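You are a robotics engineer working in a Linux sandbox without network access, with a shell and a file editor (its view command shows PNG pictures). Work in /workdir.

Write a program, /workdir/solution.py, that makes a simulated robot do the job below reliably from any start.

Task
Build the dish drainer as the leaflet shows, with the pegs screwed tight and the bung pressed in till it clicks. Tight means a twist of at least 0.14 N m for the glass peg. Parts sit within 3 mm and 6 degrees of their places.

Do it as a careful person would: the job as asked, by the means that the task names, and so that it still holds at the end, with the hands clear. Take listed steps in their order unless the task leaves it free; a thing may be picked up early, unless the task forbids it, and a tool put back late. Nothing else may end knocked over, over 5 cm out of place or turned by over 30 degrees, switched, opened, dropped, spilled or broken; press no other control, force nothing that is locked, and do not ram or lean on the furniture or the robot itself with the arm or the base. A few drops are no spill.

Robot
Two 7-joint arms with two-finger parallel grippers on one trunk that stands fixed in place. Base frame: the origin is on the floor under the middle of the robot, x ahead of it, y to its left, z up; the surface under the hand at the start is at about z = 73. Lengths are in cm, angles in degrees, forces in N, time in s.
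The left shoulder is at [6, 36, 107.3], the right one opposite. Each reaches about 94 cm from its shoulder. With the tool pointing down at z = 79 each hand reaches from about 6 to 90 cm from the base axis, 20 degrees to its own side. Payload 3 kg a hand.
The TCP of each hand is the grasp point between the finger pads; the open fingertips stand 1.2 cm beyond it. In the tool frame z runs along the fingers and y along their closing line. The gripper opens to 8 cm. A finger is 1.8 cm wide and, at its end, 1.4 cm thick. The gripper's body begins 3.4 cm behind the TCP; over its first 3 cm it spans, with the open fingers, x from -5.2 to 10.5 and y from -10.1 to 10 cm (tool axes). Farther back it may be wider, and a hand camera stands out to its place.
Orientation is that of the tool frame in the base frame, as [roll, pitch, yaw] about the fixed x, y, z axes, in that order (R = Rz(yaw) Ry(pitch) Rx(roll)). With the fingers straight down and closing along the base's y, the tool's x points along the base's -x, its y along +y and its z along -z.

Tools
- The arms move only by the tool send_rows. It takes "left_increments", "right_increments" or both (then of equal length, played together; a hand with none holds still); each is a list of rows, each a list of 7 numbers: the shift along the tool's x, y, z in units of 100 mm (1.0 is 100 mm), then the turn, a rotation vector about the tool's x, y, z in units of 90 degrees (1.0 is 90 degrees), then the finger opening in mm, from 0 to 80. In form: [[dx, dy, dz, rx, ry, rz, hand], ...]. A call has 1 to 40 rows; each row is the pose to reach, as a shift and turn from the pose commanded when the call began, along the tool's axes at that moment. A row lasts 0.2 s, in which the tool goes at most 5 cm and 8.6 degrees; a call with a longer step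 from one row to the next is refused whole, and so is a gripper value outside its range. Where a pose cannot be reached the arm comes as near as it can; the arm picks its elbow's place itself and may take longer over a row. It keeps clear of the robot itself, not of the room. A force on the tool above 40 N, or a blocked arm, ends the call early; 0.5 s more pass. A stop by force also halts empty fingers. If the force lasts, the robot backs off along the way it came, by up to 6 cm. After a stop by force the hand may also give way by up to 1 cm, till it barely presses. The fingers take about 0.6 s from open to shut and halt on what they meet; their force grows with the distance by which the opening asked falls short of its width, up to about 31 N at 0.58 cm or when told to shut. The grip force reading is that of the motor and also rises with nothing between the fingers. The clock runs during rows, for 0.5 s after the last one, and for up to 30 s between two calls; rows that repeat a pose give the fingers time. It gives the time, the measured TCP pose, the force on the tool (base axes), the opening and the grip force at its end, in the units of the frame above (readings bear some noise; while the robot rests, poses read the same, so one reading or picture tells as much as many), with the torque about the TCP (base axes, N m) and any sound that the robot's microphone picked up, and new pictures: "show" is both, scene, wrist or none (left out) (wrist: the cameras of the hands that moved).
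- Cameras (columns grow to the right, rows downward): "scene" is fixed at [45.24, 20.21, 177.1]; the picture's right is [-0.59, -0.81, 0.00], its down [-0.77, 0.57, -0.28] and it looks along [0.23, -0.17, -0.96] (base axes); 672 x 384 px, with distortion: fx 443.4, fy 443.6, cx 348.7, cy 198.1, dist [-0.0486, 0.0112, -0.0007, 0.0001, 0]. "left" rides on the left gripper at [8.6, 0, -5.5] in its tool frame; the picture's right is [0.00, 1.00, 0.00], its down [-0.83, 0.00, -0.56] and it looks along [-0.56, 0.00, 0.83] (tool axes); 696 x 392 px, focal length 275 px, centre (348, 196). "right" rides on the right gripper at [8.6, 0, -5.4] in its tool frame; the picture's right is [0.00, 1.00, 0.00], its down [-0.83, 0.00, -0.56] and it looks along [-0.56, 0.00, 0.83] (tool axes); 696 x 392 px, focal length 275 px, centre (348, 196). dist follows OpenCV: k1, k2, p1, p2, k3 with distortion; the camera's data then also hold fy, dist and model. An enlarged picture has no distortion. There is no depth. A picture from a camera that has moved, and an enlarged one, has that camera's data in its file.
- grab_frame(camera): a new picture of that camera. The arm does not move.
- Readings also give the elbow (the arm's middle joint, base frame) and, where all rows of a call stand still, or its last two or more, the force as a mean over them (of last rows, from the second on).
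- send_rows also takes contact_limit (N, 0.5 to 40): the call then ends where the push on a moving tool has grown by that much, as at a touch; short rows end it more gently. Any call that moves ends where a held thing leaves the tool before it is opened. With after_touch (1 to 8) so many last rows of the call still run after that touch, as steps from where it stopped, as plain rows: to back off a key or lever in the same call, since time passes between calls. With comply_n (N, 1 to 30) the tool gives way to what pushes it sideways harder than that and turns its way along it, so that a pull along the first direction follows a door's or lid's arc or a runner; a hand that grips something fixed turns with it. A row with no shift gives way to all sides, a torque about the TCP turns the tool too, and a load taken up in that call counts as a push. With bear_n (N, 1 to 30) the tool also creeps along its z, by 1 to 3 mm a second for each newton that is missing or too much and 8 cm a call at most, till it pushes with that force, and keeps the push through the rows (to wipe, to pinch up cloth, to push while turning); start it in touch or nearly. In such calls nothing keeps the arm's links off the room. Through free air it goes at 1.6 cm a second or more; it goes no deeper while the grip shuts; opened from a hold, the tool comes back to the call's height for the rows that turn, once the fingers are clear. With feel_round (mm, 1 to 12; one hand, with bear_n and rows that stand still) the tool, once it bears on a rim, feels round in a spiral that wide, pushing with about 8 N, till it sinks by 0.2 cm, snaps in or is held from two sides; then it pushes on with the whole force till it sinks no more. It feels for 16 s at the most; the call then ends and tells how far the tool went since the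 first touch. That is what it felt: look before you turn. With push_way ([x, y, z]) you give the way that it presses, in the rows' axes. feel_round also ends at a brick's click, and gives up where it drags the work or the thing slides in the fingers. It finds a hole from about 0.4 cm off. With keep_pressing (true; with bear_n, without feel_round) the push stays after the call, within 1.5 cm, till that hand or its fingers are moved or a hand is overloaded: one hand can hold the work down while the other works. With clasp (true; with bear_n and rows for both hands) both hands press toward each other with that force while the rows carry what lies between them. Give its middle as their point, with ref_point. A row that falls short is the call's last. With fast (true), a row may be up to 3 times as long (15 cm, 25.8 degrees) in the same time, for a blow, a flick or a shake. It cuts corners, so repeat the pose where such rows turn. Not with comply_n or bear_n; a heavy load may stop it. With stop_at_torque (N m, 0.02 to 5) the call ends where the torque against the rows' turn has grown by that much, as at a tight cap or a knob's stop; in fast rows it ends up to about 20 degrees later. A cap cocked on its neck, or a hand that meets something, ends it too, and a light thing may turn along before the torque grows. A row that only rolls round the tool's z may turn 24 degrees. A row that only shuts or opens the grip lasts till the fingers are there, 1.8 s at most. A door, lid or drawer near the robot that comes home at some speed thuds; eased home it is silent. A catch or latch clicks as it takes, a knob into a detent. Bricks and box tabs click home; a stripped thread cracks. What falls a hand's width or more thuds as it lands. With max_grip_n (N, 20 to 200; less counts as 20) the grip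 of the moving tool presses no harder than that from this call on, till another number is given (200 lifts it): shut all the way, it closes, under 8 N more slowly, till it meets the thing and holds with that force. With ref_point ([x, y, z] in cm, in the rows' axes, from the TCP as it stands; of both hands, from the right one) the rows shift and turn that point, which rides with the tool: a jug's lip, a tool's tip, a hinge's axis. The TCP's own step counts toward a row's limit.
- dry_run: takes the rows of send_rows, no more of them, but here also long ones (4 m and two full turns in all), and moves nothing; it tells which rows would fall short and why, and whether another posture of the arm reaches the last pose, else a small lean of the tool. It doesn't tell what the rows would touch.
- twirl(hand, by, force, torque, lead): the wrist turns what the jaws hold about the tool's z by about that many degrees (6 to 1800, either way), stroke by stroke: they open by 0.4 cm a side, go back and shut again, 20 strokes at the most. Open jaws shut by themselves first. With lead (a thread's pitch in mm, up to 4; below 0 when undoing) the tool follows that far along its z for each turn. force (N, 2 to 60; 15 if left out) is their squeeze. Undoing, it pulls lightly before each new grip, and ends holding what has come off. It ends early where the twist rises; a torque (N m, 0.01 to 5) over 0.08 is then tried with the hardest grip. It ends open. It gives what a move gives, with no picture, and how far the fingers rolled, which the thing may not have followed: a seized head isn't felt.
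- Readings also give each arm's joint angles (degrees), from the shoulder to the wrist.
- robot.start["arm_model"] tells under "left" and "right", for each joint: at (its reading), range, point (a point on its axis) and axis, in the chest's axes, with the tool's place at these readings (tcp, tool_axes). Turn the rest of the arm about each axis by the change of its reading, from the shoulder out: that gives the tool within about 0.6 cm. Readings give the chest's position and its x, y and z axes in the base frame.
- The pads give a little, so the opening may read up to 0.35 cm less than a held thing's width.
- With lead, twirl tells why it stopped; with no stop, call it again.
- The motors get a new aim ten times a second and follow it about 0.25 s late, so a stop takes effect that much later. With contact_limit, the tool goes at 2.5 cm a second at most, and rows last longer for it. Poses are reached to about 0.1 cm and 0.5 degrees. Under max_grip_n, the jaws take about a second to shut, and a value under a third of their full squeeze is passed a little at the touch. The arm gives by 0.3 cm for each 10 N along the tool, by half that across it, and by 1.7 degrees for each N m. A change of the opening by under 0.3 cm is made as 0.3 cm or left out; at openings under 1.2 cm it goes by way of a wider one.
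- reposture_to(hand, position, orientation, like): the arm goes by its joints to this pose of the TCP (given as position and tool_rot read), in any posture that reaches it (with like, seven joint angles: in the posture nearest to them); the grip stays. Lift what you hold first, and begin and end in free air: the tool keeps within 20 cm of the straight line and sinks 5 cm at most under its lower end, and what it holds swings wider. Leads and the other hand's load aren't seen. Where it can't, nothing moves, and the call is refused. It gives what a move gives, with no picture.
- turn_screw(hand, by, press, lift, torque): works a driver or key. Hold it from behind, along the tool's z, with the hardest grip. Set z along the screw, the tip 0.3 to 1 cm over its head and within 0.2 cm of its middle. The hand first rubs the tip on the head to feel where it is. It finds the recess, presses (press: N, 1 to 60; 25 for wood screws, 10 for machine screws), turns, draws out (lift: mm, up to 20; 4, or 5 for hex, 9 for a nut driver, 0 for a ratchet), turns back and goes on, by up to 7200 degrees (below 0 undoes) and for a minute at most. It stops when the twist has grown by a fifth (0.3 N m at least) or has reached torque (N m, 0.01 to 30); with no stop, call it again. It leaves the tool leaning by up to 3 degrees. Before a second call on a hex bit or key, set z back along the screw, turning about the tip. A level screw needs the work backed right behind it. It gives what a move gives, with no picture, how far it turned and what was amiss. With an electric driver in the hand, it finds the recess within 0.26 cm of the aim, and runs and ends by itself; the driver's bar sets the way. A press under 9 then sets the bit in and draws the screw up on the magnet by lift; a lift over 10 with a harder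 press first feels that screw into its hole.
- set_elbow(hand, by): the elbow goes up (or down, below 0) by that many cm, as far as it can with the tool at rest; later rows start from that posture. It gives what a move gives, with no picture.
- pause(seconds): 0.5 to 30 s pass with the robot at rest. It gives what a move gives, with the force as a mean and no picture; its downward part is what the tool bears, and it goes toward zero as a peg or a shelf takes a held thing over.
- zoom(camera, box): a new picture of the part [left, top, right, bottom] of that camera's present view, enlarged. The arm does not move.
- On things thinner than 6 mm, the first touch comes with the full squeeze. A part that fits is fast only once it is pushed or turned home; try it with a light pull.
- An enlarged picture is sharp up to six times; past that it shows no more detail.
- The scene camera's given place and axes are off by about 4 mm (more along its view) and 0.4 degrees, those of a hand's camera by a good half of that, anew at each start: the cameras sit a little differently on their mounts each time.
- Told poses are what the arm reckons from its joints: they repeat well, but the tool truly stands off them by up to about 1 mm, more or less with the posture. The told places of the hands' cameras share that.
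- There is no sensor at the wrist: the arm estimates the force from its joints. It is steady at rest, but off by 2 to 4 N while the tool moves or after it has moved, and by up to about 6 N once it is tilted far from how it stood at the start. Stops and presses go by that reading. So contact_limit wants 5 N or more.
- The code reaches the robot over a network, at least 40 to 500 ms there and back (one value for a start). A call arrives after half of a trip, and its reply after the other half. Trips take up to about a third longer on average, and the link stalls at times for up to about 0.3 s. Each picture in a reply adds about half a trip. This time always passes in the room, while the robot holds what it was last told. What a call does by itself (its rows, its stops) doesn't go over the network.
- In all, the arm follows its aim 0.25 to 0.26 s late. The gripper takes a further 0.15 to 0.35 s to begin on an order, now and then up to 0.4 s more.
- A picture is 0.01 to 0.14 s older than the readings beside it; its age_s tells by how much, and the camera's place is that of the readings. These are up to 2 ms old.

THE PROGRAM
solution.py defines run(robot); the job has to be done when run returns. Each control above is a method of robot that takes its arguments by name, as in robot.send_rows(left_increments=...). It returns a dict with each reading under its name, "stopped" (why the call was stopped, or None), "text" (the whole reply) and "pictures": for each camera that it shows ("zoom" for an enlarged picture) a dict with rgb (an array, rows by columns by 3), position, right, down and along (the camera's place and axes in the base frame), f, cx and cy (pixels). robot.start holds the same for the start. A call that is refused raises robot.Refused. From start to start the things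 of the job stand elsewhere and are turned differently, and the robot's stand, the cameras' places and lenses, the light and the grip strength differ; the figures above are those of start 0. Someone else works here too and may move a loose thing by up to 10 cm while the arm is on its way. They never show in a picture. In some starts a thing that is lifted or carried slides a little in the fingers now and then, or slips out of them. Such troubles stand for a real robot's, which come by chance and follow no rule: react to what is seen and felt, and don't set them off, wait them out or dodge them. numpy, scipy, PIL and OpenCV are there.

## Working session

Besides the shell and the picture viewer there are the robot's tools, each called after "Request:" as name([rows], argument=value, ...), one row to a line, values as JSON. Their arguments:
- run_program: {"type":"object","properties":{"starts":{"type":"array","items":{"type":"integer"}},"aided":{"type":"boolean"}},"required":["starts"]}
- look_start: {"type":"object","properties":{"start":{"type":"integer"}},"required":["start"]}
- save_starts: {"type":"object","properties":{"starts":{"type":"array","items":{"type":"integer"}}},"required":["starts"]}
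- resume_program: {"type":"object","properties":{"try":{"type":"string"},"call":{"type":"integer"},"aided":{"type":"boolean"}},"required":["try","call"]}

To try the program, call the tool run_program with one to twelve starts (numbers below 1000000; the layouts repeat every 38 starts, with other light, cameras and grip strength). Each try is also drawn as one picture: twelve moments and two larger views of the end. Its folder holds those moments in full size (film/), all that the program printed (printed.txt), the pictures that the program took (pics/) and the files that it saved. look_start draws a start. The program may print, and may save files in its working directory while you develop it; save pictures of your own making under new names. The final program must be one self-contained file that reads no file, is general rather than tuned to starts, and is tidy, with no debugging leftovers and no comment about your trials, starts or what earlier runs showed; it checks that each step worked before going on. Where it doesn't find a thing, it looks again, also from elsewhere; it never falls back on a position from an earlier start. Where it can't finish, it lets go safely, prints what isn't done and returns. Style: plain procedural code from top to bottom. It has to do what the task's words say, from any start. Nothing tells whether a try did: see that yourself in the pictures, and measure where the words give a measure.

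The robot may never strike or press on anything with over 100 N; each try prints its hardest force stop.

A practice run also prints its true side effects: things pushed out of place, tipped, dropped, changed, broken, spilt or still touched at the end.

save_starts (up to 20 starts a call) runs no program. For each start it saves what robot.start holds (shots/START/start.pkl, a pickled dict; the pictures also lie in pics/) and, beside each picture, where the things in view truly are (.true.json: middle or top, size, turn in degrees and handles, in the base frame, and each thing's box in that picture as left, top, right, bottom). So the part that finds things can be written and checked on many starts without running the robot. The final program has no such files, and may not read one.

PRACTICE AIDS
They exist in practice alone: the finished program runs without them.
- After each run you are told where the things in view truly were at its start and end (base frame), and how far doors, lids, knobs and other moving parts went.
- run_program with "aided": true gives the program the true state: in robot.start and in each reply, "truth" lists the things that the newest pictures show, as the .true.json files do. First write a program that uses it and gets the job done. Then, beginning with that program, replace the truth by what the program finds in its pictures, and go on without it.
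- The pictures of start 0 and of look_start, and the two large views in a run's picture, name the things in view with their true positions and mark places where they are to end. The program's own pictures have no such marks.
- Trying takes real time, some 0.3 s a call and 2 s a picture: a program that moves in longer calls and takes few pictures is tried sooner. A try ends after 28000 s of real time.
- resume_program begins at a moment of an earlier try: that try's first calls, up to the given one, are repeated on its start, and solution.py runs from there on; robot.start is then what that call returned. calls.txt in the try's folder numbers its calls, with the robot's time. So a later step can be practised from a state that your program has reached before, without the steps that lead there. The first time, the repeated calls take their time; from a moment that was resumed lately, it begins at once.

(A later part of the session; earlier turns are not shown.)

```bash
cd /workdir && cat src/10_head.py src/15_parts.py src/20_vision.py
```

```text
"""Builds the dish drainer: rails, pegs, hoops, bung, cutlery holder, divider.

Lengths are in cm, angles in degrees, poses are 4 x 4 matrices in the robot's base frame.
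"""
import itertools

import cv2
import numpy as np
from scipy.spatial.transform import Rotation

HANDS = ("left", "right")
UP = np.array([0.0, 0.0, 1.0])
S = {}  # the robot, its last readings and what is known of the things on the table


# ---------------------------------------------------------------- poses

def turn(axis, degrees):
    T = np.eye(4)
    axis = np.eye(3)["xyz".index(axis)] if isinstance(axis, str) else axis
    T[:3, :3] = Rotation.from_rotvec(np.radians(degrees) * axis).as_matrix()
    return T


def shift(x, y, z):
    T = np.eye(4)
    T[:3, 3] = x, y, z
    return T


def inv(T):
    out = np.eye(4)
    out[:3, :3] = T[:3, :3].T
    out[:3, 3] = -T[:3, :3].T @ T[:3, 3]
    return out


def carry(T, points):
    return np.asarray(points, float) @ T[:3, :3].T + T[:3, 3]


def nudge(x):
    """The pose of a shift x[:3] and a rotation vector x[3:]."""
    T = shift(*x[:3])
    T[:3, :3] = Rotation.from_rotvec(np.radians(x[3:6])).as_matrix()
    return T


def as_six(T):
    return np.r_[T[:3, 3], Rotation.from_matrix(T[:3, :3]).as_rotvec(degrees=True)]


def unit(v):
    return v / (np.linalg.norm(v, axis=-1, keepdims=True) + 1e-12)


def angle(a, b):
    return np.degrees(np.arccos(np.clip(unit(a) @ unit(b), -1, 1)))


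def heading(v):
    return np.degrees(np.arctan2(v[1], v[0]))


def wrap(degrees):
    return (degrees + 180) % 360 - 180


DOWN = turn("y", 180)  # the tool pointing down, its camera on the robot's side


# ---------------------------------------------------------------- shapes, as convex sets of corners

def block(xs, ys, zs):
    return np.array(list(itertools.product(xs, ys, zs)), float)


def circle(radius, z, n=32):
    a = np.linspace(0, 2 * np.pi, n, endpoint=False)
    return np.c_[radius * np.cos(a), radius * np.sin(a), np.full(n, z)]


def lathe(*profile):
    return np.vstack([circle(radius, z) for radius, z in profile])


def rounded(half_x, half_y, radius, z):
    a = np.radians(np.add.outer([0, 90, 180, 270], np.linspace(0, 90, 6)))
    x = np.array([[1], [-1], [-1], [1]]) * (half_x - radius) + radius * np.cos(a)
    y = np.array([[1], [1], [-1], [-1]]) * (half_y - radius) + radius * np.sin(a)
    return np.c_[x.ravel(), y.ravel(), np.full(x.size, z)]




# ---------------------------------------------------------------- the kit
# A part's frame has z up as it is fitted, and its origin in the middle of its underside. The base's frame
# has x toward the leaflet and y toward the hoops; its origin lies on the parts board. The board's frame is
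# where the base stood at first.

BOARD_THICKNESS, TRAY_FLOOR = 1.0, 0.8
STUD_X, STUD_Y, STUD_TOP, BOSS_TOP = 5.5, (-6.8, 13.8), 4.5, 1.6
RAIL_TOP = BOSS_TOP + 2.0
HOOP_HOLES = (-6.4, -3.2, 0.0, 3.2, 6.4)
DRAIN = (-5.8, -12.2, 1.57)
FRAME = (2.83, -11.98)
BOARD = block((-14, 16), (-38, 38), (-BOARD_THICKNESS, 0))
TABLE = block((-43, 38), (-60, 60), (-BOARD_THICKNESS,))
WALL_Y = -63.0

BASE = {"pieces": [(np.vstack([rounded(9.5, 16.0, 1.38, z) for z in (0.53, 1.73)]), "white")],
        "rims": [(circle(0.72, DRAIN[2]) + (DRAIN[0], DRAIN[1], 0), UP, "hole")]}


def walls(x, y, half_x, half_y, thickness, top):
    xs, ys = x + np.array([-half_x, half_x]), y + np.array([-half_y, half_y])
    return ([block((a, a - np.sign(a - x) * thickness), ys, (0, top)) for a in xs]
            + [block(xs, (b, b - np.sign(b - y) * thickness), (0, top)) for b in ys])


TRAY = block((-9.5, 9.5), (-16, 16), (0, TRAY_FLOOR))
ON_BASE = (
    walls(0, 0, 9.5, 16.0, 0.5, 1.75) + walls(*FRAME, 4.65, 3.25, 0.3, 1.75)
    + [lathe((1.3, 0), (1.3, DRAIN[2])) + (DRAIN[0], DRAIN[1], 0)]
    + [lathe((radius, 0), (radius, top)) + (x, y, 0) for x in (STUD_X, -STUD_X) for y in STUD_Y
       for radius, top in ((0.9, BOSS_TOP), (0.3, STUD_TOP))])
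ON_BOARD = (
    # the board's stands for hoops, divider, bung and pegs
    [block((x - 1.0, x + 1.0), (19.5, 36.5), (0, 2.0)) for x in (2.5, 13.5)]
    + [block((-8.3, -6.3), (19.8, 25.8), (0, 2.6)), lathe((1.3, 0), (1.3, 0.9)) + (12.8, -33.5, 0)]
    + [lathe((0.2, 0), (0.2, 0.6)) + (-10.5 + 5.8 * k, -33.5, 0) for k in range(4)]
    # the leaflet, which leans back, and the wall
    + [block((x, 40), (-22, 22), (0, 1.55 * (x - 17.5))) for x in np.arange(18.3, 36)]
    + [block((-70, 60), (WALL_Y - 20, WALL_Y + 1), (0, 45))])


def hoop_pieces(half=5.5, height=8.23, bend=2.0, rod=0.285):
    path = [(half, 0.0, 0.0)] + [(half - bend + bend * np.cos(a), height - bend + bend * np.sin(a), a)
                                 for a in np.radians(np.linspace(0, 90, 5))]
    path += [(-x, z, np.pi - a) for x, z, a in path[::-1]]
    ring = circle(rod, 0, 12)
    rings = [np.c_[x + ring[:, 0] * np.cos(a), ring[:, 1], z + ring[:, 0] * np.sin(a)] for x, z, a in path]
    return [(np.vstack(rings[i:i + 2]), "dark") for i in range(len(rings) - 1)]


def rail_holes():
    top = [(circle(0.32, 2.0) + (x, 0, 0), UP, "hole") for x in HOOP_HOLES + (-10.3, 10.3)]
    return top + [(circle(0.32, 0.0) + (x, 0, 0), -UP, "hole") for x in (-10.3, 10.3)]


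# rests: the turns from upright in which the part stays put; twins: how many turns about z look alike
UPRIGHT, FLIPPED = np.eye(4), turn("x", 180)
KIT = {
    "rail": {"count": 2, "twins": 2, "rests": [UPRIGHT, turn("x", 90), FLIPPED], "rims": rail_holes(),
             "pieces": [(block((-11.5, 11.5), (-1.1, 1.1), (0, 2.0)), "wood")]},
    "peg": {"count": 4, "twins": 24, "rests": [UPRIGHT, turn("y", 90)],
            "rims": [(circle(0.8, 8.6), UP, "crease")],
            "pieces": [(lathe((0.8, 0), (0.9, 0.9), (0.9, 7.2)), "wood"),
                       (lathe((0.92, 7.2), (0.92, 8.3), (0.8, 8.6)), "mint")]},
    "hoop": {"count": 5, "twins": 2, "rests": [UPRIGHT, turn("x", 90)], "pieces": hoop_pieces()},
    "bung": {"count": 1, "twins": 24, "rests": [UPRIGHT, turn("y", 90), FLIPPED],
             "rims": [(circle(1.05, 2.2), UP, "crease"), (circle(0.63, 0), -UP, "crease")],
             "pieces": [(lathe((0.63, 0), (0.70, 0.77)), "orange"),
                        (lathe((1.2, 0.77), (1.2, 2.0), (1.05, 2.2)), "orange")]},
    "holder": {"count": 1, "twins": 2, "rests": [UPRIGHT, turn("x", 90), turn("y", 90), FLIPPED],
               "rims": [(rounded(3.92, 2.52, 0.1, 9.0), UP, "hole")],
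               "pieces": [(np.vstack([rounded(4.2, 2.8, 0.35, z) for z in (0, 9.0)]), "green")]},
    "divider": {"count": 1, "twins": 2, "rests": [UPRIGHT, turn("x", 90)],
                "pieces": [(block((-2.45, 2.45), (-0.2, 0.2), (0, 10.4)), "pale")]},
}

# Where a part may be gripped: the point between the pads, the closing line, the part's width there, the fingers'
# opening, their widest slant from the part's z, how many places on the pad may serve, and the grip's cost.
HOLDS = {
    "rail": [((s, 0, 1.2), "y", 2.2, 3.6, 38, 2, (s / 3.5) ** 2) for s in np.arange(-9, 9.1, 1.5)],
    "peg": [((0, 0, 7.2), "y", 1.8, 3.2, 90, 3, 0), ((0, 0, 4.3), "y", 1.8, 3.2, 90, 3, 4)],
    "hoop": ([((s, 0, 8.23), "y", 0.57, 2.0, 38, 1, s ** 2 / 2) for s in (-2, -1, 0, 1, 2)]
             + [((s, 0, 5.2), "x", 0.57, 2.0, 90, 9, 5) for s in (-5.5, 5.5)]),
    "bung": [((0, 0, 1.4), "y", 2.4, 3.6, 180, 7, 0), ((0, 0, 1.4), "y", 2.4, 3.0, 135, 9, 4),
             ((0, 0, 1.1), "z", 2.2, 3.4, 0, 3, 1)],
    "holder": ([((s, 0, 8.1), "y", 5.6, 7.2, 90, 2, abs(s) / 2) for s in (-3, -1.5, 0, 1.5, 3)]
               + [((s, 0, 0.9), "y", 5.6, 7.2, 180, 1, 3) for s in (-3, 0, 3)]
               + [((s, y, 8.1), "x", 0.3, 2.0, 53, 1, 4) for s in (-4.06, 4.06) for y in (-1.0, 1.0)]),
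    "divider": ([((s, 0, 9.7), "y", 0.4, 2.0, 53, 2, abs(s) / 2) for s in (-1.5, 0, 1.5)]
                + [((0, 0, 9.7), "x", 4.9, 6.3, 90, 9, 3)]),
}


def corners_of(kind):
    return np.vstack([corners for corners, _ in KIT[kind]["pieces"]])


def middle_of(kind):
    return (corners_of(kind).min(0) + corners_of(kind).max(0)) / 2


def pieces_of(part):
    return [carry(part["pose"], corners) for corners, _ in KIT[part["kind"]]["pieces"]]


def centre_of(part):
    return carry(part["pose"], middle_of(part["kind"]))


def resting(kind, rest, x, y, level):
    """The pose of a part that lies turned by `rest` on that level, with its middle over (x, y)."""
    T = rest @ shift(*-middle_of(kind))
    return shift(x, y, level - carry(T, corners_of(kind))[:, 2].min()) @ T
# ---------------------------------------------------------------- pictures

# hue of each material against white, as (log red/green, log blue/green), and its spread
HUES = {"wood": (0.32, -0.50, 0.20), "mint": (-0.30, -0.18, 0.10), "green": (-0.42, -0.27, 0.19),
        "orange": (0.78, -0.88, 0.24), "board": (-0.14, 0.10, 0.07), "white": (0.0, 0.0, 0.08)}


def camera_pose(picture):
    T = shift(*picture["position"])
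    T[:3, :3] = Rotation.from_matrix(np.c_[picture["right"], picture["down"], picture["along"]]).as_matrix()
    return T


def make_view(hand, picture, width):
    """A picture together with the tool pose and finger opening at which it was taken."""
    return {"hand": hand, "rgb": picture["rgb"].astype(np.float32), "f": picture["f"], "width": width,
            "centre": np.array([picture["cx"], picture["cy"]]) - 0.5,
            "tool": camera_pose(picture) @ inv(S["told_mount"][hand])}


def eye(view):
    return view["tool"] @ S["mount"][view["hand"]]


def project(view, points, camera=None):
    q = carry(inv(eye(view) if camera is None else camera), points)
    return view["centre"] + view["f"] * q[..., :2] / np.maximum(q[..., 2:], 0.5)


def on_level(view, pixels, z):
    """Where the rays through these pixels meet the level z."""
    camera = eye(view)
    flat = (np.asarray(pixels, float) - view["centre"]) / view["f"]
    rays = np.concatenate([flat, np.ones_like(flat[..., :1])], -1) @ camera[:3, :3].T
    return camera[:3, 3] + rays * (z - camera[2, 3]) / np.minimum(rays[..., 2:], -1e-3)


def white_level(rgb):
    """The colour of the table top, the largest bright area above the fingers."""
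    pixels = rgb[:260].reshape(-1, 3).astype(float) + 2
    return np.median(pixels[pixels.sum(1) > np.percentile(pixels.sum(1), 75)], axis=0)


def likeness(hand, rgb, material):
    """How much these colours look like the material, from 0 to 1."""
    c = (rgb + 2) / S["white"][hand]
    level = c[..., 1]
    red, blue = np.log(c[..., 0] / level), np.log(c[..., 2] / level)
    if material == "dark":
        return np.clip((0.45 - c.max(-1)) / 0.15, 0, 1) * np.exp(-(np.hypot(red, blue) / 0.25) ** 4)
    a, b, spread = HUES[material]
    like = np.exp(-0.7 * (np.hypot(red - a, blue - b) / spread) ** 4)
    if material == "white":
        like = like * np.clip((level - 0.3) / 0.15, 0, 1)
    return like


def mask_of(view, material):
    if material not in view:
        rgb = cv2.GaussianBlur(view["rgb"], (0, 0), 0.8)
        view[material] = likeness(view["hand"], rgb, material)
        if material == "dark":  # a rod is darker than what lies on both sides of it, a shadow is not
            around = cv2.morphologyEx(rgb.sum(2), cv2.MORPH_CLOSE, np.ones((int(view["f"] / 40) * 2 + 1,) * 2))
            view[material] *= np.clip((0.8 - rgb.sum(2) / (around + 1)) / 0.2, 0, 1)
    return view[material]


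def hull_of(view, corners):
    pixels = project(view, corners).astype(np.float32)
    order = cv2.convexHull(pixels, returnPoints=False).ravel()
    return pixels[order], order


def paint(view, pieces, grow=0):
    """The pixels that these convex pieces cover."""
    canvas = np.zeros(view["rgb"].shape[:2], np.uint8)
    for corners in pieces:
        if carry(inv(eye(view)), corners)[:, 2].max() > 1:
            cv2.fillConvexPoly(canvas, np.round(hull_of(view, corners)[0] * 4).astype(np.int32), 1, shift=2)
    return cv2.dilate(canvas, np.ones((2 * grow + 1,) * 2, np.uint8)) if grow else canvas


def sample(image, pixels, fill=0):
    pixels = np.asarray(pixels, np.float32)
    out = cv2.remap(image, pixels.reshape(len(pixels), -1, 2), None, cv2.INTER_LINEAR,
                    borderMode=cv2.BORDER_CONSTANT, borderValue=fill)
    return out.reshape(pixels.shape[:-1] + image.shape[2:])


def finger_pieces(width):
    """Pads, finger ends and finger roots, in the tool's frame."""
    pieces = []
    for side in (-1, 1):
        def slab(y0, y1, z):
            return block((-0.9, 0.9), (side * (width / 2 + y0), side * (width / 2 + y1)), (z,))
        pieces += [np.vstack([slab(0.05, 1.4, 1.2), slab(0.05, 1.4, -0.6)]),
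                   np.vstack([slab(0.8, 1.5, -0.6), slab(1.5, 3.0, -3.4)])]
    return pieces


def hidden_mask(view, others=(), grow=4):
    fingers = [carry(view["tool"], piece) for piece in finger_pieces(view["width"])]
    return paint(view, fingers + list(others), grow)


# ---------------------------------------------------------------- fitting shapes to edges

def walk(view, T, starts, ends, inside, gap=7.0):
    """Points about `gap` pixels apart along segments, with their normals away from the pixel `inside`."""
    a, b = project(view, carry(T, starts)), project(view, carry(T, ends))
    length = np.minimum(np.linalg.norm(b - a, axis=1), 3000) + 1e-9
    reached = np.r_[0, np.cumsum(length)]
    at = np.arange(gap / 2, reached[-1], gap)
    k = np.searchsorted(reached, at) - 1
    share = ((at - reached[k]) / length[k])[:, None]
    depth_a, depth_b = (np.maximum(carry(inv(eye(view)) @ T, p[k])[:, 2:], 0.5) for p in (starts, ends))
    share = share * depth_a / (share * depth_a + (1 - share) * depth_b)
    normals = unit((b - a)[k] @ np.array([[0, 1], [-1, 0]]))
    normals *= np.sign(np.sum(normals * (a[k] - inside), axis=1))[:, None]
    return starts[k] + share * (ends[k] - starts[k]), normals


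def outline(view, shape, T, hidden):
    """The shape's visible outline and the rims of its holes: (points, normals, material) in groups."""
    groups = []
    pieces = [carry(T, corners) for corners, _ in shape["pieces"]]
    distances = [np.linalg.norm(piece.mean(0) - eye(view)[:3, 3]) for piece in pieces]
    for i, (corners, material) in enumerate(shape["pieces"]):
        if material is None:
            continue
        hull, order = hull_of(view, pieces[i])
        points, normals = walk(view, T, corners[order], corners[np.roll(order, -1)], hull.mean(0))
        if len(points):
            covered = paint(view, [pieces[j] for j, (_, its) in enumerate(shape["pieces"])
                                   if j != i and (its == material or distances[j] < distances[i])])
            keep = sample(covered, project(view, carry(T, points)) + 2.5 * normals) == 0
            groups.append((points[keep], normals[keep], material))
    for rim, facing, material in shape.get("rims", ()):
        if unit(eye(view)[:3, 3] - carry(T, rim.mean(0))) @ T[:3, :3] @ facing > 0.3:
            middle = project(view, carry(T, rim.mean(0)))
            groups.append(walk(view, T, rim, np.roll(rim, -1, 0), middle, 4.0) + (material,))
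    visible = []
    for points, normals, material in groups:
        if len(points):
            world = carry(T, points)
            pixels = project(view, world)
            keep = (sample(hidden, pixels, 1) == 0) & (carry(inv(eye(view)), world)[:, 2] > 2)
            keep &= np.all((pixels > 5) & (pixels < np.array(hidden.shape[::-1]) - 6), axis=1)
            if keep.any():
                visible.append((points[keep], normals[keep], material))
    return visible


def find_edges(view, pixels, normals, material, reach):
    """Offsets along the normals to the edge that has the material on its inner side; nan where there is none."""
    steps = np.arange(-reach - 3, reach + 3.01, 0.5)
    across = normals @ np.array([[0, 1], [-1, 0]])
    grid = (pixels[:, None, None] + steps[:, None, None] * normals[:, None, None]
            + np.array([-1.5, 0, 1.5])[:, None] * across[:, None, None])
    colours = sample(view["rgb"], np.clip(grid, 0, np.array(view["rgb"].shape[1::-1]) - 1)).mean(2)
    inner, outer = colours[:, :-12], colours[:, 12:]
    rise = np.sum((colours[:, 8:-4] - colours[:, 4:-8]) * unit(outer - inner), -1)
    brighter = np.log((outer.sum(-1) + 9) / (inner.sum(-1) + 9))
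    if material == "hole":
        gate = np.clip(brighter / 0.15, 0, 1)
    elif material == "dark":
        gate = np.clip(brighter / 0.15, 0, 1) * likeness(view["hand"], inner, "dark")
    elif material == "white":
        gate = np.clip(-brighter / 0.15, 0, 1) * likeness(view["hand"], inner, "white")
    elif material == "crease":
        gate = 1.0
    elif material == "pale":
        gate = likeness(view["hand"], inner, "white")
    else:
        gate = likeness(view["hand"], inner, material) * (1 - 0.8 * likeness(view["hand"], outer, material))
    strength = rise * gate / S["white"][view["hand"]][1]
    rows = np.arange(len(pixels))
    best = np.argmax(strength * np.exp(-0.5 * (steps[6:-6] / reach) ** 2), axis=1)
    found = strength[rows, best] > 0.03
    for _ in range(3):
        best = np.clip(best, 1, rise.shape[1] - 2)
        best = best - 1 + np.argmax([rise[rows, best - 1], rise[rows, best], rise[rows, best + 1]], axis=0)
    found &= (best > 0) & (best < rise.shape[1] - 1)
    best = np.clip(best, 1, rise.shape[1] - 2)
    low, peak, high = rise[rows, best - 1], rise[rows, best], rise[rows, best + 1]
    vertex = np.clip(0.5 * (high - low) / np.maximum(2 * peak - low - high, 1e-6), -1, 1)
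    return np.where(found, steps[6:-6][best] + 0.5 * vertex, np.nan)


def match(view, groups, T, reach):
    """Pairs outline points with edges: (points, normals, the edges' places along the normals)."""
    points, normals, places = [np.zeros((0, 3))], [np.zeros((0, 2))], [np.zeros(0)]
    for p, n, material in groups:
        pixels = project(view, carry(T, p))
        points.append(p)
        normals.append(n)
        places.append(np.sum(pixels * n, 1) + find_edges(view, pixels, n, material, reach))
    return np.vstack(points), np.vstack(normals), np.concatenate(places)


def misses(view, pairs, T, camera=None):
    points, normals, places = pairs
    return np.sum(project(view, carry(T, points), camera) * normals, 1) - places


def solve(errors, x, spread, scale):
    """Robust least squares on pixel errors, with x drawn toward zero by its spread."""
    for _ in range(3):
        r = errors(x)
        seen = np.isfinite(r)
        J = np.stack([(errors(x + 1e-3 * e) - r)[seen] / 1e-3 for e in np.eye(len(x))], 1)
        weights = 1 / (1 + (r[seen] / scale) ** 2) ** 2
        x = x - np.linalg.solve(J.T * weights @ J + np.diag(spread ** -2.0),
                                J.T @ (weights * r[seen]) + x / spread ** 2)
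    return x


def fit(shape, T, views, spread, play=0.5, pivot=None, others=()):
    """Moves the pose T, by about `play` at most, till the shape's edges lie on those in the views.

    `spread` is how far it may shift along and turn about the axes of `pivot`. Returns the pose and the
    share of the outline that found its edge."""
    pivot = shift(*T[:3, 3]) if pivot is None else pivot
    spread = np.maximum(spread, 1e-4)
    hidden = [hidden_mask(view, others) for view in views]

    def posed(x):
        return pivot @ nudge(x) @ inv(pivot) @ T

    def errors(x):
        return np.concatenate([misses(view, p, posed(x)) for view, p in zip(views, pairs)])

    x = np.zeros(6)
    scale = np.mean([view["f"] / np.linalg.norm(eye(view)[:3, 3] - pivot[:3, 3]) for view in views])
    for share in (1.0, 1.0, 0.5, 0.25, 0.0, 0.0):
        reach = round(max(3, max(share * play, 0.08) * scale))
        pairs = [match(view, outline(view, shape, posed(x), mask), posed(x), reach)
                 for view, mask in zip(views, hidden)]
        x = solve(errors, x, spread, 0.5 * reach)
    last = errors(x)
    for view, p in zip(views, pairs): draw(view, p, posed(x))  # dbg
    return posed(x), np.sum(np.abs(last) < max(1.2, 0.05 * scale)) / max(len(last), 15)
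```

```bash
cd /workdir && cat src/30_motion.py src/35_room.py src/40_look.py
```

```text
# ---------------------------------------------------------------- moving

UPPER_ARM, FOREARM = 32.66, 39.28


def side_of(hand):
    return 1 if hand == "left" else -1


def other(hand):
    return HANDS[hand == "left"]


def reading(hand, name):
    return np.array(S["reply"][hand + "_" + name])


def tool(hand):
    T = shift(*reading(hand, "position"))
    T[:3, :3] = Rotation.from_euler("xyz", reading(hand, "tool_rot"), degrees=True).as_matrix()
    return T


def facing(position, yaw=0, lean=0):
    """A tool pose; with lean above 0 the fingers point away from the camera's side."""
    return shift(*position) @ turn("z", yaw) @ turn("y", -lean) @ DOWN


def raised(T, by):
    return shift(0, 0, by) @ T


def posture(hand, T):
    """The arm, elbow up, at tool poses T: the wrist from the shoulder, the forearm's direction, the wrist's
    bend, and its roll from the middle of its range."""
    z = T[..., :3, 2]
    flange = T[..., :3, 3] - 20.7 * z - S["shoulder"][hand]
    forearm = flange
    for _ in range(3):
        outward = unit(forearm - z * np.sum(forearm * z, -1, keepdims=True))
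        wrist = flange - 8.8 * outward
        span = np.linalg.norm(wrist, axis=-1)
        dip = np.arccos(np.clip((span ** 2 + FOREARM ** 2 - UPPER_ARM ** 2) / (2 * span * FOREARM), -1, 1))
        slope = (np.arcsin(wrist[..., 2] / span) - dip - np.radians(12.1))[..., None]
        forearm = unit(wrist * (1, 1, 0)) * np.cos(slope) + UP * np.sin(slope)
    bend = np.degrees(np.arccos(np.clip(np.sum(forearm * z, -1), -1, 1)))
    bend *= np.sign(np.sum(outward * np.cross(np.cross(forearm, UP), z), -1))
    roll = np.degrees(np.arctan2(-np.sum(outward * T[..., :3, 1], -1), -np.sum(outward * T[..., :3, 0], -1)))
    return wrist, forearm, bend, wrap(roll + 45 * side_of(hand))


def strain(hand, T):
    """What it costs the arm to hold the tool at T; infinite where it can't."""
    wrist, _, bend, roll = posture(hand, T)
    span = np.linalg.norm(wrist, axis=-1)
    sideways = np.sum(T[..., :3, 2] * np.cross(UP, unit(wrist * (1, 1, 0))), -1)
    # the elbow swings out to the side from which the tool leans
    along = (span ** 2 + UPPER_ARM ** 2 - FOREARM ** 2) / (2 * span)
    swing = np.sqrt(np.maximum(UPPER_ARM ** 2 - along ** 2, 0)) * sideways
    elbow_y = S["shoulder"][hand][1] + (along * wrist[..., 1] - swing * wrist[..., 0]) / span
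    cost = (np.maximum(span - 68, 0) ** 2 / 3 + np.maximum(30 - bend, 0) / 8 + np.abs(swing) / 10
            + np.abs(roll - 45 * side_of(hand)) / 200 + np.maximum(np.abs(roll) - 125, 0) / 15)
    fine = (span < 71.2) & (span > 28) & (bend > 12) & (np.abs(roll) < 148)
    return np.where(fine & (elbow_y > S["board"][1, 3] + WALL_Y + 15), cost, np.inf)


def lean_and_yaw(hand, T):
    """Splits a tool pose into its lean, as a rotation vector, and its yaw within the wrist's range."""
    lean = unit(np.cross(-UP, T[:3, 2])) * angle(-UP, T[:3, 2])
    yaw = heading((inv(nudge(np.r_[0, 0, 0, lean])) @ T @ DOWN)[:3, 0])
    about = heading(T[:3, 3] - S["shoulder"][hand]) + posture(hand, T)[3] - 45 * side_of(hand)
    return np.r_[T[:3, 3], lean, about + wrap(yaw - about)]


def line(hand, start, end, step=4.0, swing=7.0):
    """Evenly spaced tool poses after `start`, up to `end`."""
    a, b = lean_and_yaw(hand, start), lean_and_yaw(hand, end)
    d = b - a
    n = int(max(np.linalg.norm(d[:3]) / step, np.linalg.norm(d[3:]) / swing)) + 1
    return [nudge(x[:6]) @ turn("z", x[6]) @ DOWN for x in a + np.arange(1, n + 1)[:, None] * d / n]


def send(hand, poses, opening=None, **options):
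    """Plays tool poses as rows. Returns whether the call ran to its end."""
    if opening is not None:
        S["opening"][hand] = opening
    start = tool(hand)
    while poses:
        rows = [as_six(inv(start) @ T) for T in poses[:40]]
        rows = list(itertools.takewhile(lambda x: np.linalg.norm(x[3:]) < 160, rows))
        increments = [list(x / (10, 10, 10, 90, 90, 90)) + [10 * S["opening"][hand]] for x in rows]
        S["reply"] = S["robot"].send_rows(**{hand + "_increments": increments}, **options)
        start, poses = poses[len(rows) - 1], poses[len(rows):]
        told(hand, len(rows), options, start)  # dbg
        if S["reply"]["stopped"]:
            return False
    return True


def move(hand, T, opening=None, step=4.0, **options):
    return send(hand, line(hand, tool(hand), T, step), opening, **options)


def grip(hand, opening):
    send(hand, [tool(hand)], opening)
    return float(reading(hand, "width"))


def press(hand, force, poses=None):
    """Bears straight down with this force, and eases off again. Returns what was heard."""
    way = [float(x) for x in -tool(hand)[2, :3]]
    send(hand, poses or [tool(hand)] * 3, bear_n=force, push_way=way)
    heard = S["reply"]["text"]
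    if not S["reply"]["stopped"]:
        move(hand, raised(tool(hand), 0.04 * max(reading(hand, "contact_force")[2] - 2, 0)))
    return heard


def tuck(hand):
    """Raises an elbow that has wandered out to one side."""
    left = np.cross(UP, unit(posture(hand, tool(hand))[0] * (1, 1, 0)))
    if abs((reading(hand, "elbow") - S["shoulder"][hand]) @ left) > 4:
        S["reply"] = S["robot"].set_elbow(hand=hand, by=20)
        told(hand, 0, "set_elbow", tool(hand))  # dbg


# ---------------------------------------------------------------- keeping clear of things

CELL, MAP_CORNER = 0.2, np.float32([10, -90])
HAND_BOXES = [  # body, clamp, camera (two), its stalk, flange; in the tool's frame
    ((-3.1, 3.1), (-10.1, 10.1), (-9.9, -3.4)), ((-5.3, -3.1), (-2.6, 2.6), (-9.9, -4.6)),
    ((7.0, 9.7), (-2.0, 2.0), (-8.5, -5.0)), ((9.7, 10.6), (-2.0, 2.0), (-8.5, -5.7)),
    ((3.1, 7.0), (-1.0, 1.0), (-9.0, -6.0)), ((-5.3, 5.3), (-5.3, 5.3), (-20.0, -10.0))]


def skin(box, gap):
    """Points on the faces of a box, but for its rear one."""
    points = block(*[np.linspace(a, b, int(abs(b - a) / gap) + 2) for a, b in box])
    return points[np.any(points == points.max(0), axis=1) | np.any((points == points.min(0))[:, :2], axis=1)]


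HAND_SKIN = np.vstack([skin(box, 0.9) for box in HAND_BOXES[:-1]] + [skin(HAND_BOXES[-1], 1.8)])
JOINT_SKIN = lathe((0, -7), (2, -6.7), (4, -5.7), (5.5, -4.3), (7, 0))[::2]


def hand_points(opening):
    roots = [skin(((-1, 1), (side * (opening / 2 + a), side * (opening / 2 + b)), z), 0.7) for side in (-1, 1)
             for a, b, z in ((0.8, 2.2, (-2.0, -0.6)), (1.2, 3.0, (-3.4, -2.0)))]
    ends = [skin(((-0.9, 0.9), (side * opening / 2, side * (opening / 2 + 1.4)), (-0.6, 1.2)), 0.7) for side in (-1, 1)]
    return np.vstack([HAND_SKIN] + roots + ends)


def filling(kind):
    """Points all through a part, its corners among them."""
    chance = np.random.default_rng(0)
    points = [corners_of(kind)]
    for corners, _ in KIT[kind]["pieces"]:
        a, b = corners[chance.integers(len(corners), size=(2, 600 // len(KIT[kind]["pieces"])))]
        points.append(a + chance.random((len(a), 1)) * (b - a))
    return np.vstack(points)


def relief(pieces, grow=0):
    """A map of heights: the table, the board and the base's floor, and these convex pieces."""
    heights = np.full((600, 900), S["board"][2, 3] - BOARD_THICKNESS, np.float32)
    pieces = [carry(S["board"], BOARD), carry(S["base"], TRAY)] + pieces
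    for piece in sorted(pieces, key=lambda corners: corners[:, 2].max()):
        cells = ((piece[:, :2] - MAP_CORNER) / CELL)[:, ::-1].astype(np.float32)
        cv2.fillConvexPoly(heights, np.round(cv2.convexHull(cells)).astype(np.int32), float(piece[:, 2].max()))
    return cv2.dilate(heights, np.ones((2 * grow + 1,) * 2, np.uint8))


def standing(*without):
    """The parts whose places are known, but for these and those in a hand."""
    return [part for part in S["parts"] if part["pose"] is not None
            and not any(part is gone for gone in without + tuple(S["held"].values()))]


def silhouettes(*without):
    return [piece for part in standing(*without) for piece in pieces_of(part)]


def surroundings(*without, grow=1):
    fixed = [carry(S["base"], piece) for piece in ON_BASE] + [carry(S["board"], piece) for piece in ON_BOARD]
    return relief(fixed + silhouettes(*without), grow)


def level_at(heights, points):
    cells = (np.float32(points[..., :2]) - MAP_CORNER) / np.float32(CELL) + np.float32(0.5)
    return np.take(heights, cells[..., 0].astype(np.int32) * heights.shape[1] + cells[..., 1].astype(np.int32),
                   mode="clip")


def headroom(heights, points):
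    return np.min(points[..., 2] - level_at(heights, points), -1)


def room(hand, T, points, heights):
    """For each tool pose of T, how far the wrist and these points of the tool's frame are above things."""
    wrist, forearm = posture(hand, T)[:2]
    arm = np.concatenate([(S["shoulder"][hand] + wrist - back * forearm)[:, None] + JOINT_SKIN for back in (0, 12)], 1)
    points = np.float32(np.c_[points, np.ones(len(points))].T)
    free = [headroom(heights, (np.float32(T[k:k + 50, :3]) @ points).transpose(0, 2, 1)) for k in range(0, len(T), 50)]
    return np.minimum(headroom(heights, arm), np.concatenate(free))


def travel(hand, target, opening=None, margin=1.5):
    """Goes to the target: up, across and down where something stands in the way."""
    tuck(hand)
    start, part = tool(hand), S["held"].get(hand)
    points = hand_points(max(S["opening"][hand], opening or 0))
    if part:
        points = np.vstack([points, carry(part["in_hand"], filling(part["kind"]))])
    way = np.array([start] + line(hand, start, target, 1.0, 4.0))
    short = margin - room(hand, way, points, surroundings(grow=4))
    stops = [target]
    if short.max() > 0:
        level = min(np.max((way[:, 2, 3] + short)[short > 0]), S["board"][2, 3] + 32)
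        stops = [raised(T, max(level - T[2, 3], 0)) for T in (start, target)] + stops
    poses = []
    for a, b in zip([start] + stops, stops):
        if not np.allclose(a, b):
            poses += line(hand, a, b, *((4.5, 8.0) if part else (7.0, 16.0)))
            poses.append(b)
    return send(hand, poses, opening, **({} if part else {"fast": True}))


def park(hand):
    place = np.array([53, S["board"][1, 3] + 43 * side_of(hand), S["board"][2, 3] + 29])
    if np.linalg.norm(tool(hand)[:3, 3] - place) > 3:
        travel(hand, facing(place))


def bring_in(hand, target, opening=None):
    """Travels with one hand, once the other is out of the way."""
    park(other(hand))
    return travel(hand, target, opening)


# ---------------------------------------------------------------- looking

def snap(hand, box=(0, 0, 696, 392)):
    picture = S["robot"].zoom(camera=hand, box=[int(round(b)) for b in box])["pictures"]["zoom"]
    view = make_view(hand, picture, float(reading(hand, "width")))
    keep(view)  # dbg
    return view


def look(hand, points, most=4.0):
    """A picture that is enlarged, by `most` at the most, to show these points."""
    size = np.array([696, 392])
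    whole = {"hand": hand, "tool": tool(hand), "f": S["focal"][hand], "centre": size / 2}
    pixels = np.clip(project(whole, points), 0, size)
    low, high = pixels.min(0), pixels.max(0)
    half = size / 2 * np.clip(np.max((high - low + 30) / size), 1 / most, 1)
    middle = np.clip((low + high) / 2, half, size - half)
    return snap(hand, np.r_[middle - half, middle + half])


def viewpoint(hand, target, distance, yaw=0, lean=0):
    """The tool pose at which the camera has the target in the middle of its picture."""
    T = facing((0, 0, 0), yaw, lean)
    return shift(*(target - carry(T @ S["mount"][hand], (0, 0, distance)))) @ T


def find_base(view):
    """The base's pose, or None: where a white rim of its size has the blue-grey board all round it."""
    chance = np.random.default_rng(0)
    hidden = hidden_mask(view) > 0
    board, white = mask_of(view, "board"), mask_of(view, "white")
    contrast = np.where(hidden, 0, board - white).astype(np.float32)
    along = np.linspace(0, 1, 8)[:, None, None]
    corners = block((-1, 1), (-1, 1), (1,))[[0, 1, 3, 2]]
    ring = (corners + along * (np.roll(corners, 1, 0) - corners)).reshape(-1, 3)
    points = np.vstack([ring * (10.7, 17.2, 1.2), ring * (8.7, 15.2, 1.2), ring * (4, 10, 1.2)])
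    weights = np.repeat([1, -0.7, -0.3], len(ring)) / len(ring)
    x = np.zeros((1, 6))
    for scale in 0.5 ** np.arange(6):
        x = np.repeat(x, 6000 // len(x), 0)
        x[:, [0, 1, 5]] += chance.uniform(-1, 1, (len(x), 3)) * scale * np.array([14, 14, 25])
        T = S["base"] @ poses_of(UPRIGHT, x)
        pixels = np.clip(project(view, points @ T[:, :3, :3].transpose(0, 2, 1) + T[:, None, :3, 3]), -9, 999)
        x = x[np.argsort(-sample(contrast, pixels) @ weights)[:20]]
    T, quality = fit(BASE, S["base"] @ nudge(x[0]), [view], [2, 2, 0.5, 0, 0, 3], 1.2)
    note("find base q%.2f" % quality, as_six(T))  # dbg
    return T if quality > 0.5 else None


def pad_edges(view, reach):
    """Pairs the edges of the black finger pads, whose places are known, with those in the view."""
    groups = []
    for side in (-1, 1):
        def at(x, y, z):
            return np.array([[x, side * (view["width"] / 2 + y), z]])
        for start, end, inside in ((at(0.865, 0.94, -0.3), at(0.865, 0.94, 0.7), at(0.865, 0.5, 0)),
                                   (at(-0.7, 0.8, -0.577), at(0.7, 0.8, -0.577), at(0, 0.5, -0.577)),
                                   (at(0.865, 0.35, 0.964), at(0.865, 0.85, 0.964), at(0.865, 0.5, 0)),
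                                   (at(-0.852, 0.35, -0.556), at(-0.852, 0.75, -0.556), at(0, 0.5, -0.577))):
            points, normals = walk(view, view["tool"], start, end, project(view, carry(view["tool"], inside[0])), 5)
            pixels = project(view, carry(view["tool"], points))
            keep = np.all((pixels > 5) & (pixels < np.array(view["rgb"].shape[1::-1]) - 6), axis=1)
            if keep.any():
                groups.append((points[keep], normals[keep], "dark"))
    return match(view, groups, view["tool"], reach)


def calibrate(hand, base_views, pad_views):
    """Finds where the hand's camera truly sits, and the base's pose, from the base's outline and the pads."""
    told, guess = S["told_mount"][hand], S["base"]
    spread = np.r_[[0.5] * 3, [0.4] * 3, 1, 1, 0.5, 0.03, 0.03, 2, [0.04] * 6 * len(base_views)]
    x = np.zeros(len(spread))

    def base_in(k, x):
        wobble = base_views[k]["tool"] @ nudge(x[12 + 6 * k:18 + 6 * k]) @ inv(base_views[k]["tool"])
        return wobble @ guess @ nudge(x[6:12])

    def errors(x):
        mount = told @ nudge(x[:6])
        return np.concatenate(
            [misses(v, p, base_in(k, x), v["tool"] @ mount) for k, (v, p) in enumerate(zip(base_views, on_base))]
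            + [0.5 * misses(v, p, v["tool"], v["tool"] @ mount) for v, p in zip(pad_views, on_pads)])

    for reach, pad_reach in ((16, 0), (10, 0), (6, 0), (4, 0), (4, 20), (4, 20), (3, 10), (3, 10), (3, 5), (3, 4)):
        S["mount"][hand] = told @ nudge(x[:6])
        on_base = [match(v, outline(v, BASE, base_in(k, x), hidden_mask(v)), base_in(k, x), reach)
                   for k, v in enumerate(base_views)]
        on_pads = [pad_edges(v, pad_reach) for v in pad_views if pad_reach]
        x = solve(errors, x, spread, 0.4 * max(reach, pad_reach / 2))
    S["mount"][hand] = told @ nudge(x[:6])
    note("calibrated", hand, x[:6], "base", as_six(guess @ nudge(x[6:12])), np.mean(np.abs(errors(x)) < 1))  # dbg
    return guess @ nudge(x[6:12]), np.mean(np.abs(errors(x)) < 1)


def learn_camera(hand):
    side = side_of(hand)
    base_views, pad_views = [], []
    for yaw, lean, offset, distance in ((25, 8, 8, 25), (0, 0, 4, 27), (-35, -5, 6, 27)):
        target = carry(S["base"], (0, side * offset, BOSS_TOP))
        bring_in(hand, viewpoint(hand, target, distance, side * yaw, lean), 8.0)
        base_views.append(snap(hand, (80, 45, 616, 347)))
        if yaw == 0:
            pad_views += [snap(hand, (150, 235, 330, 345)), snap(hand, (366, 235, 546, 345))]
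    grip(hand, 4.0)
    pad_views.append(snap(hand, (218, 220, 478, 366)))
    return calibrate(hand, base_views, pad_views)


def wake(robot):
    """Takes in the start's readings."""
    S.update(robot=robot, reply=robot.start, opening={}, shoulder={}, told_mount={},
             mount={}, white={}, focal={}, held={}, parts=[], grips={})
    chest = np.array(robot.start["chest axes"]).T
    for hand in HANDS:
        picture = robot.start["pictures"][hand]
        S["opening"][hand] = 8.0
        S["shoulder"][hand] = robot.start["chest position"] + chest @ robot.start["arm_model"][hand]["point"][0]
        S["mount"][hand] = S["told_mount"][hand] = inv(tool(hand)) @ camera_pose(picture)
        S["white"][hand], S["focal"][hand] = white_level(picture["rgb"]), picture["f"]
```

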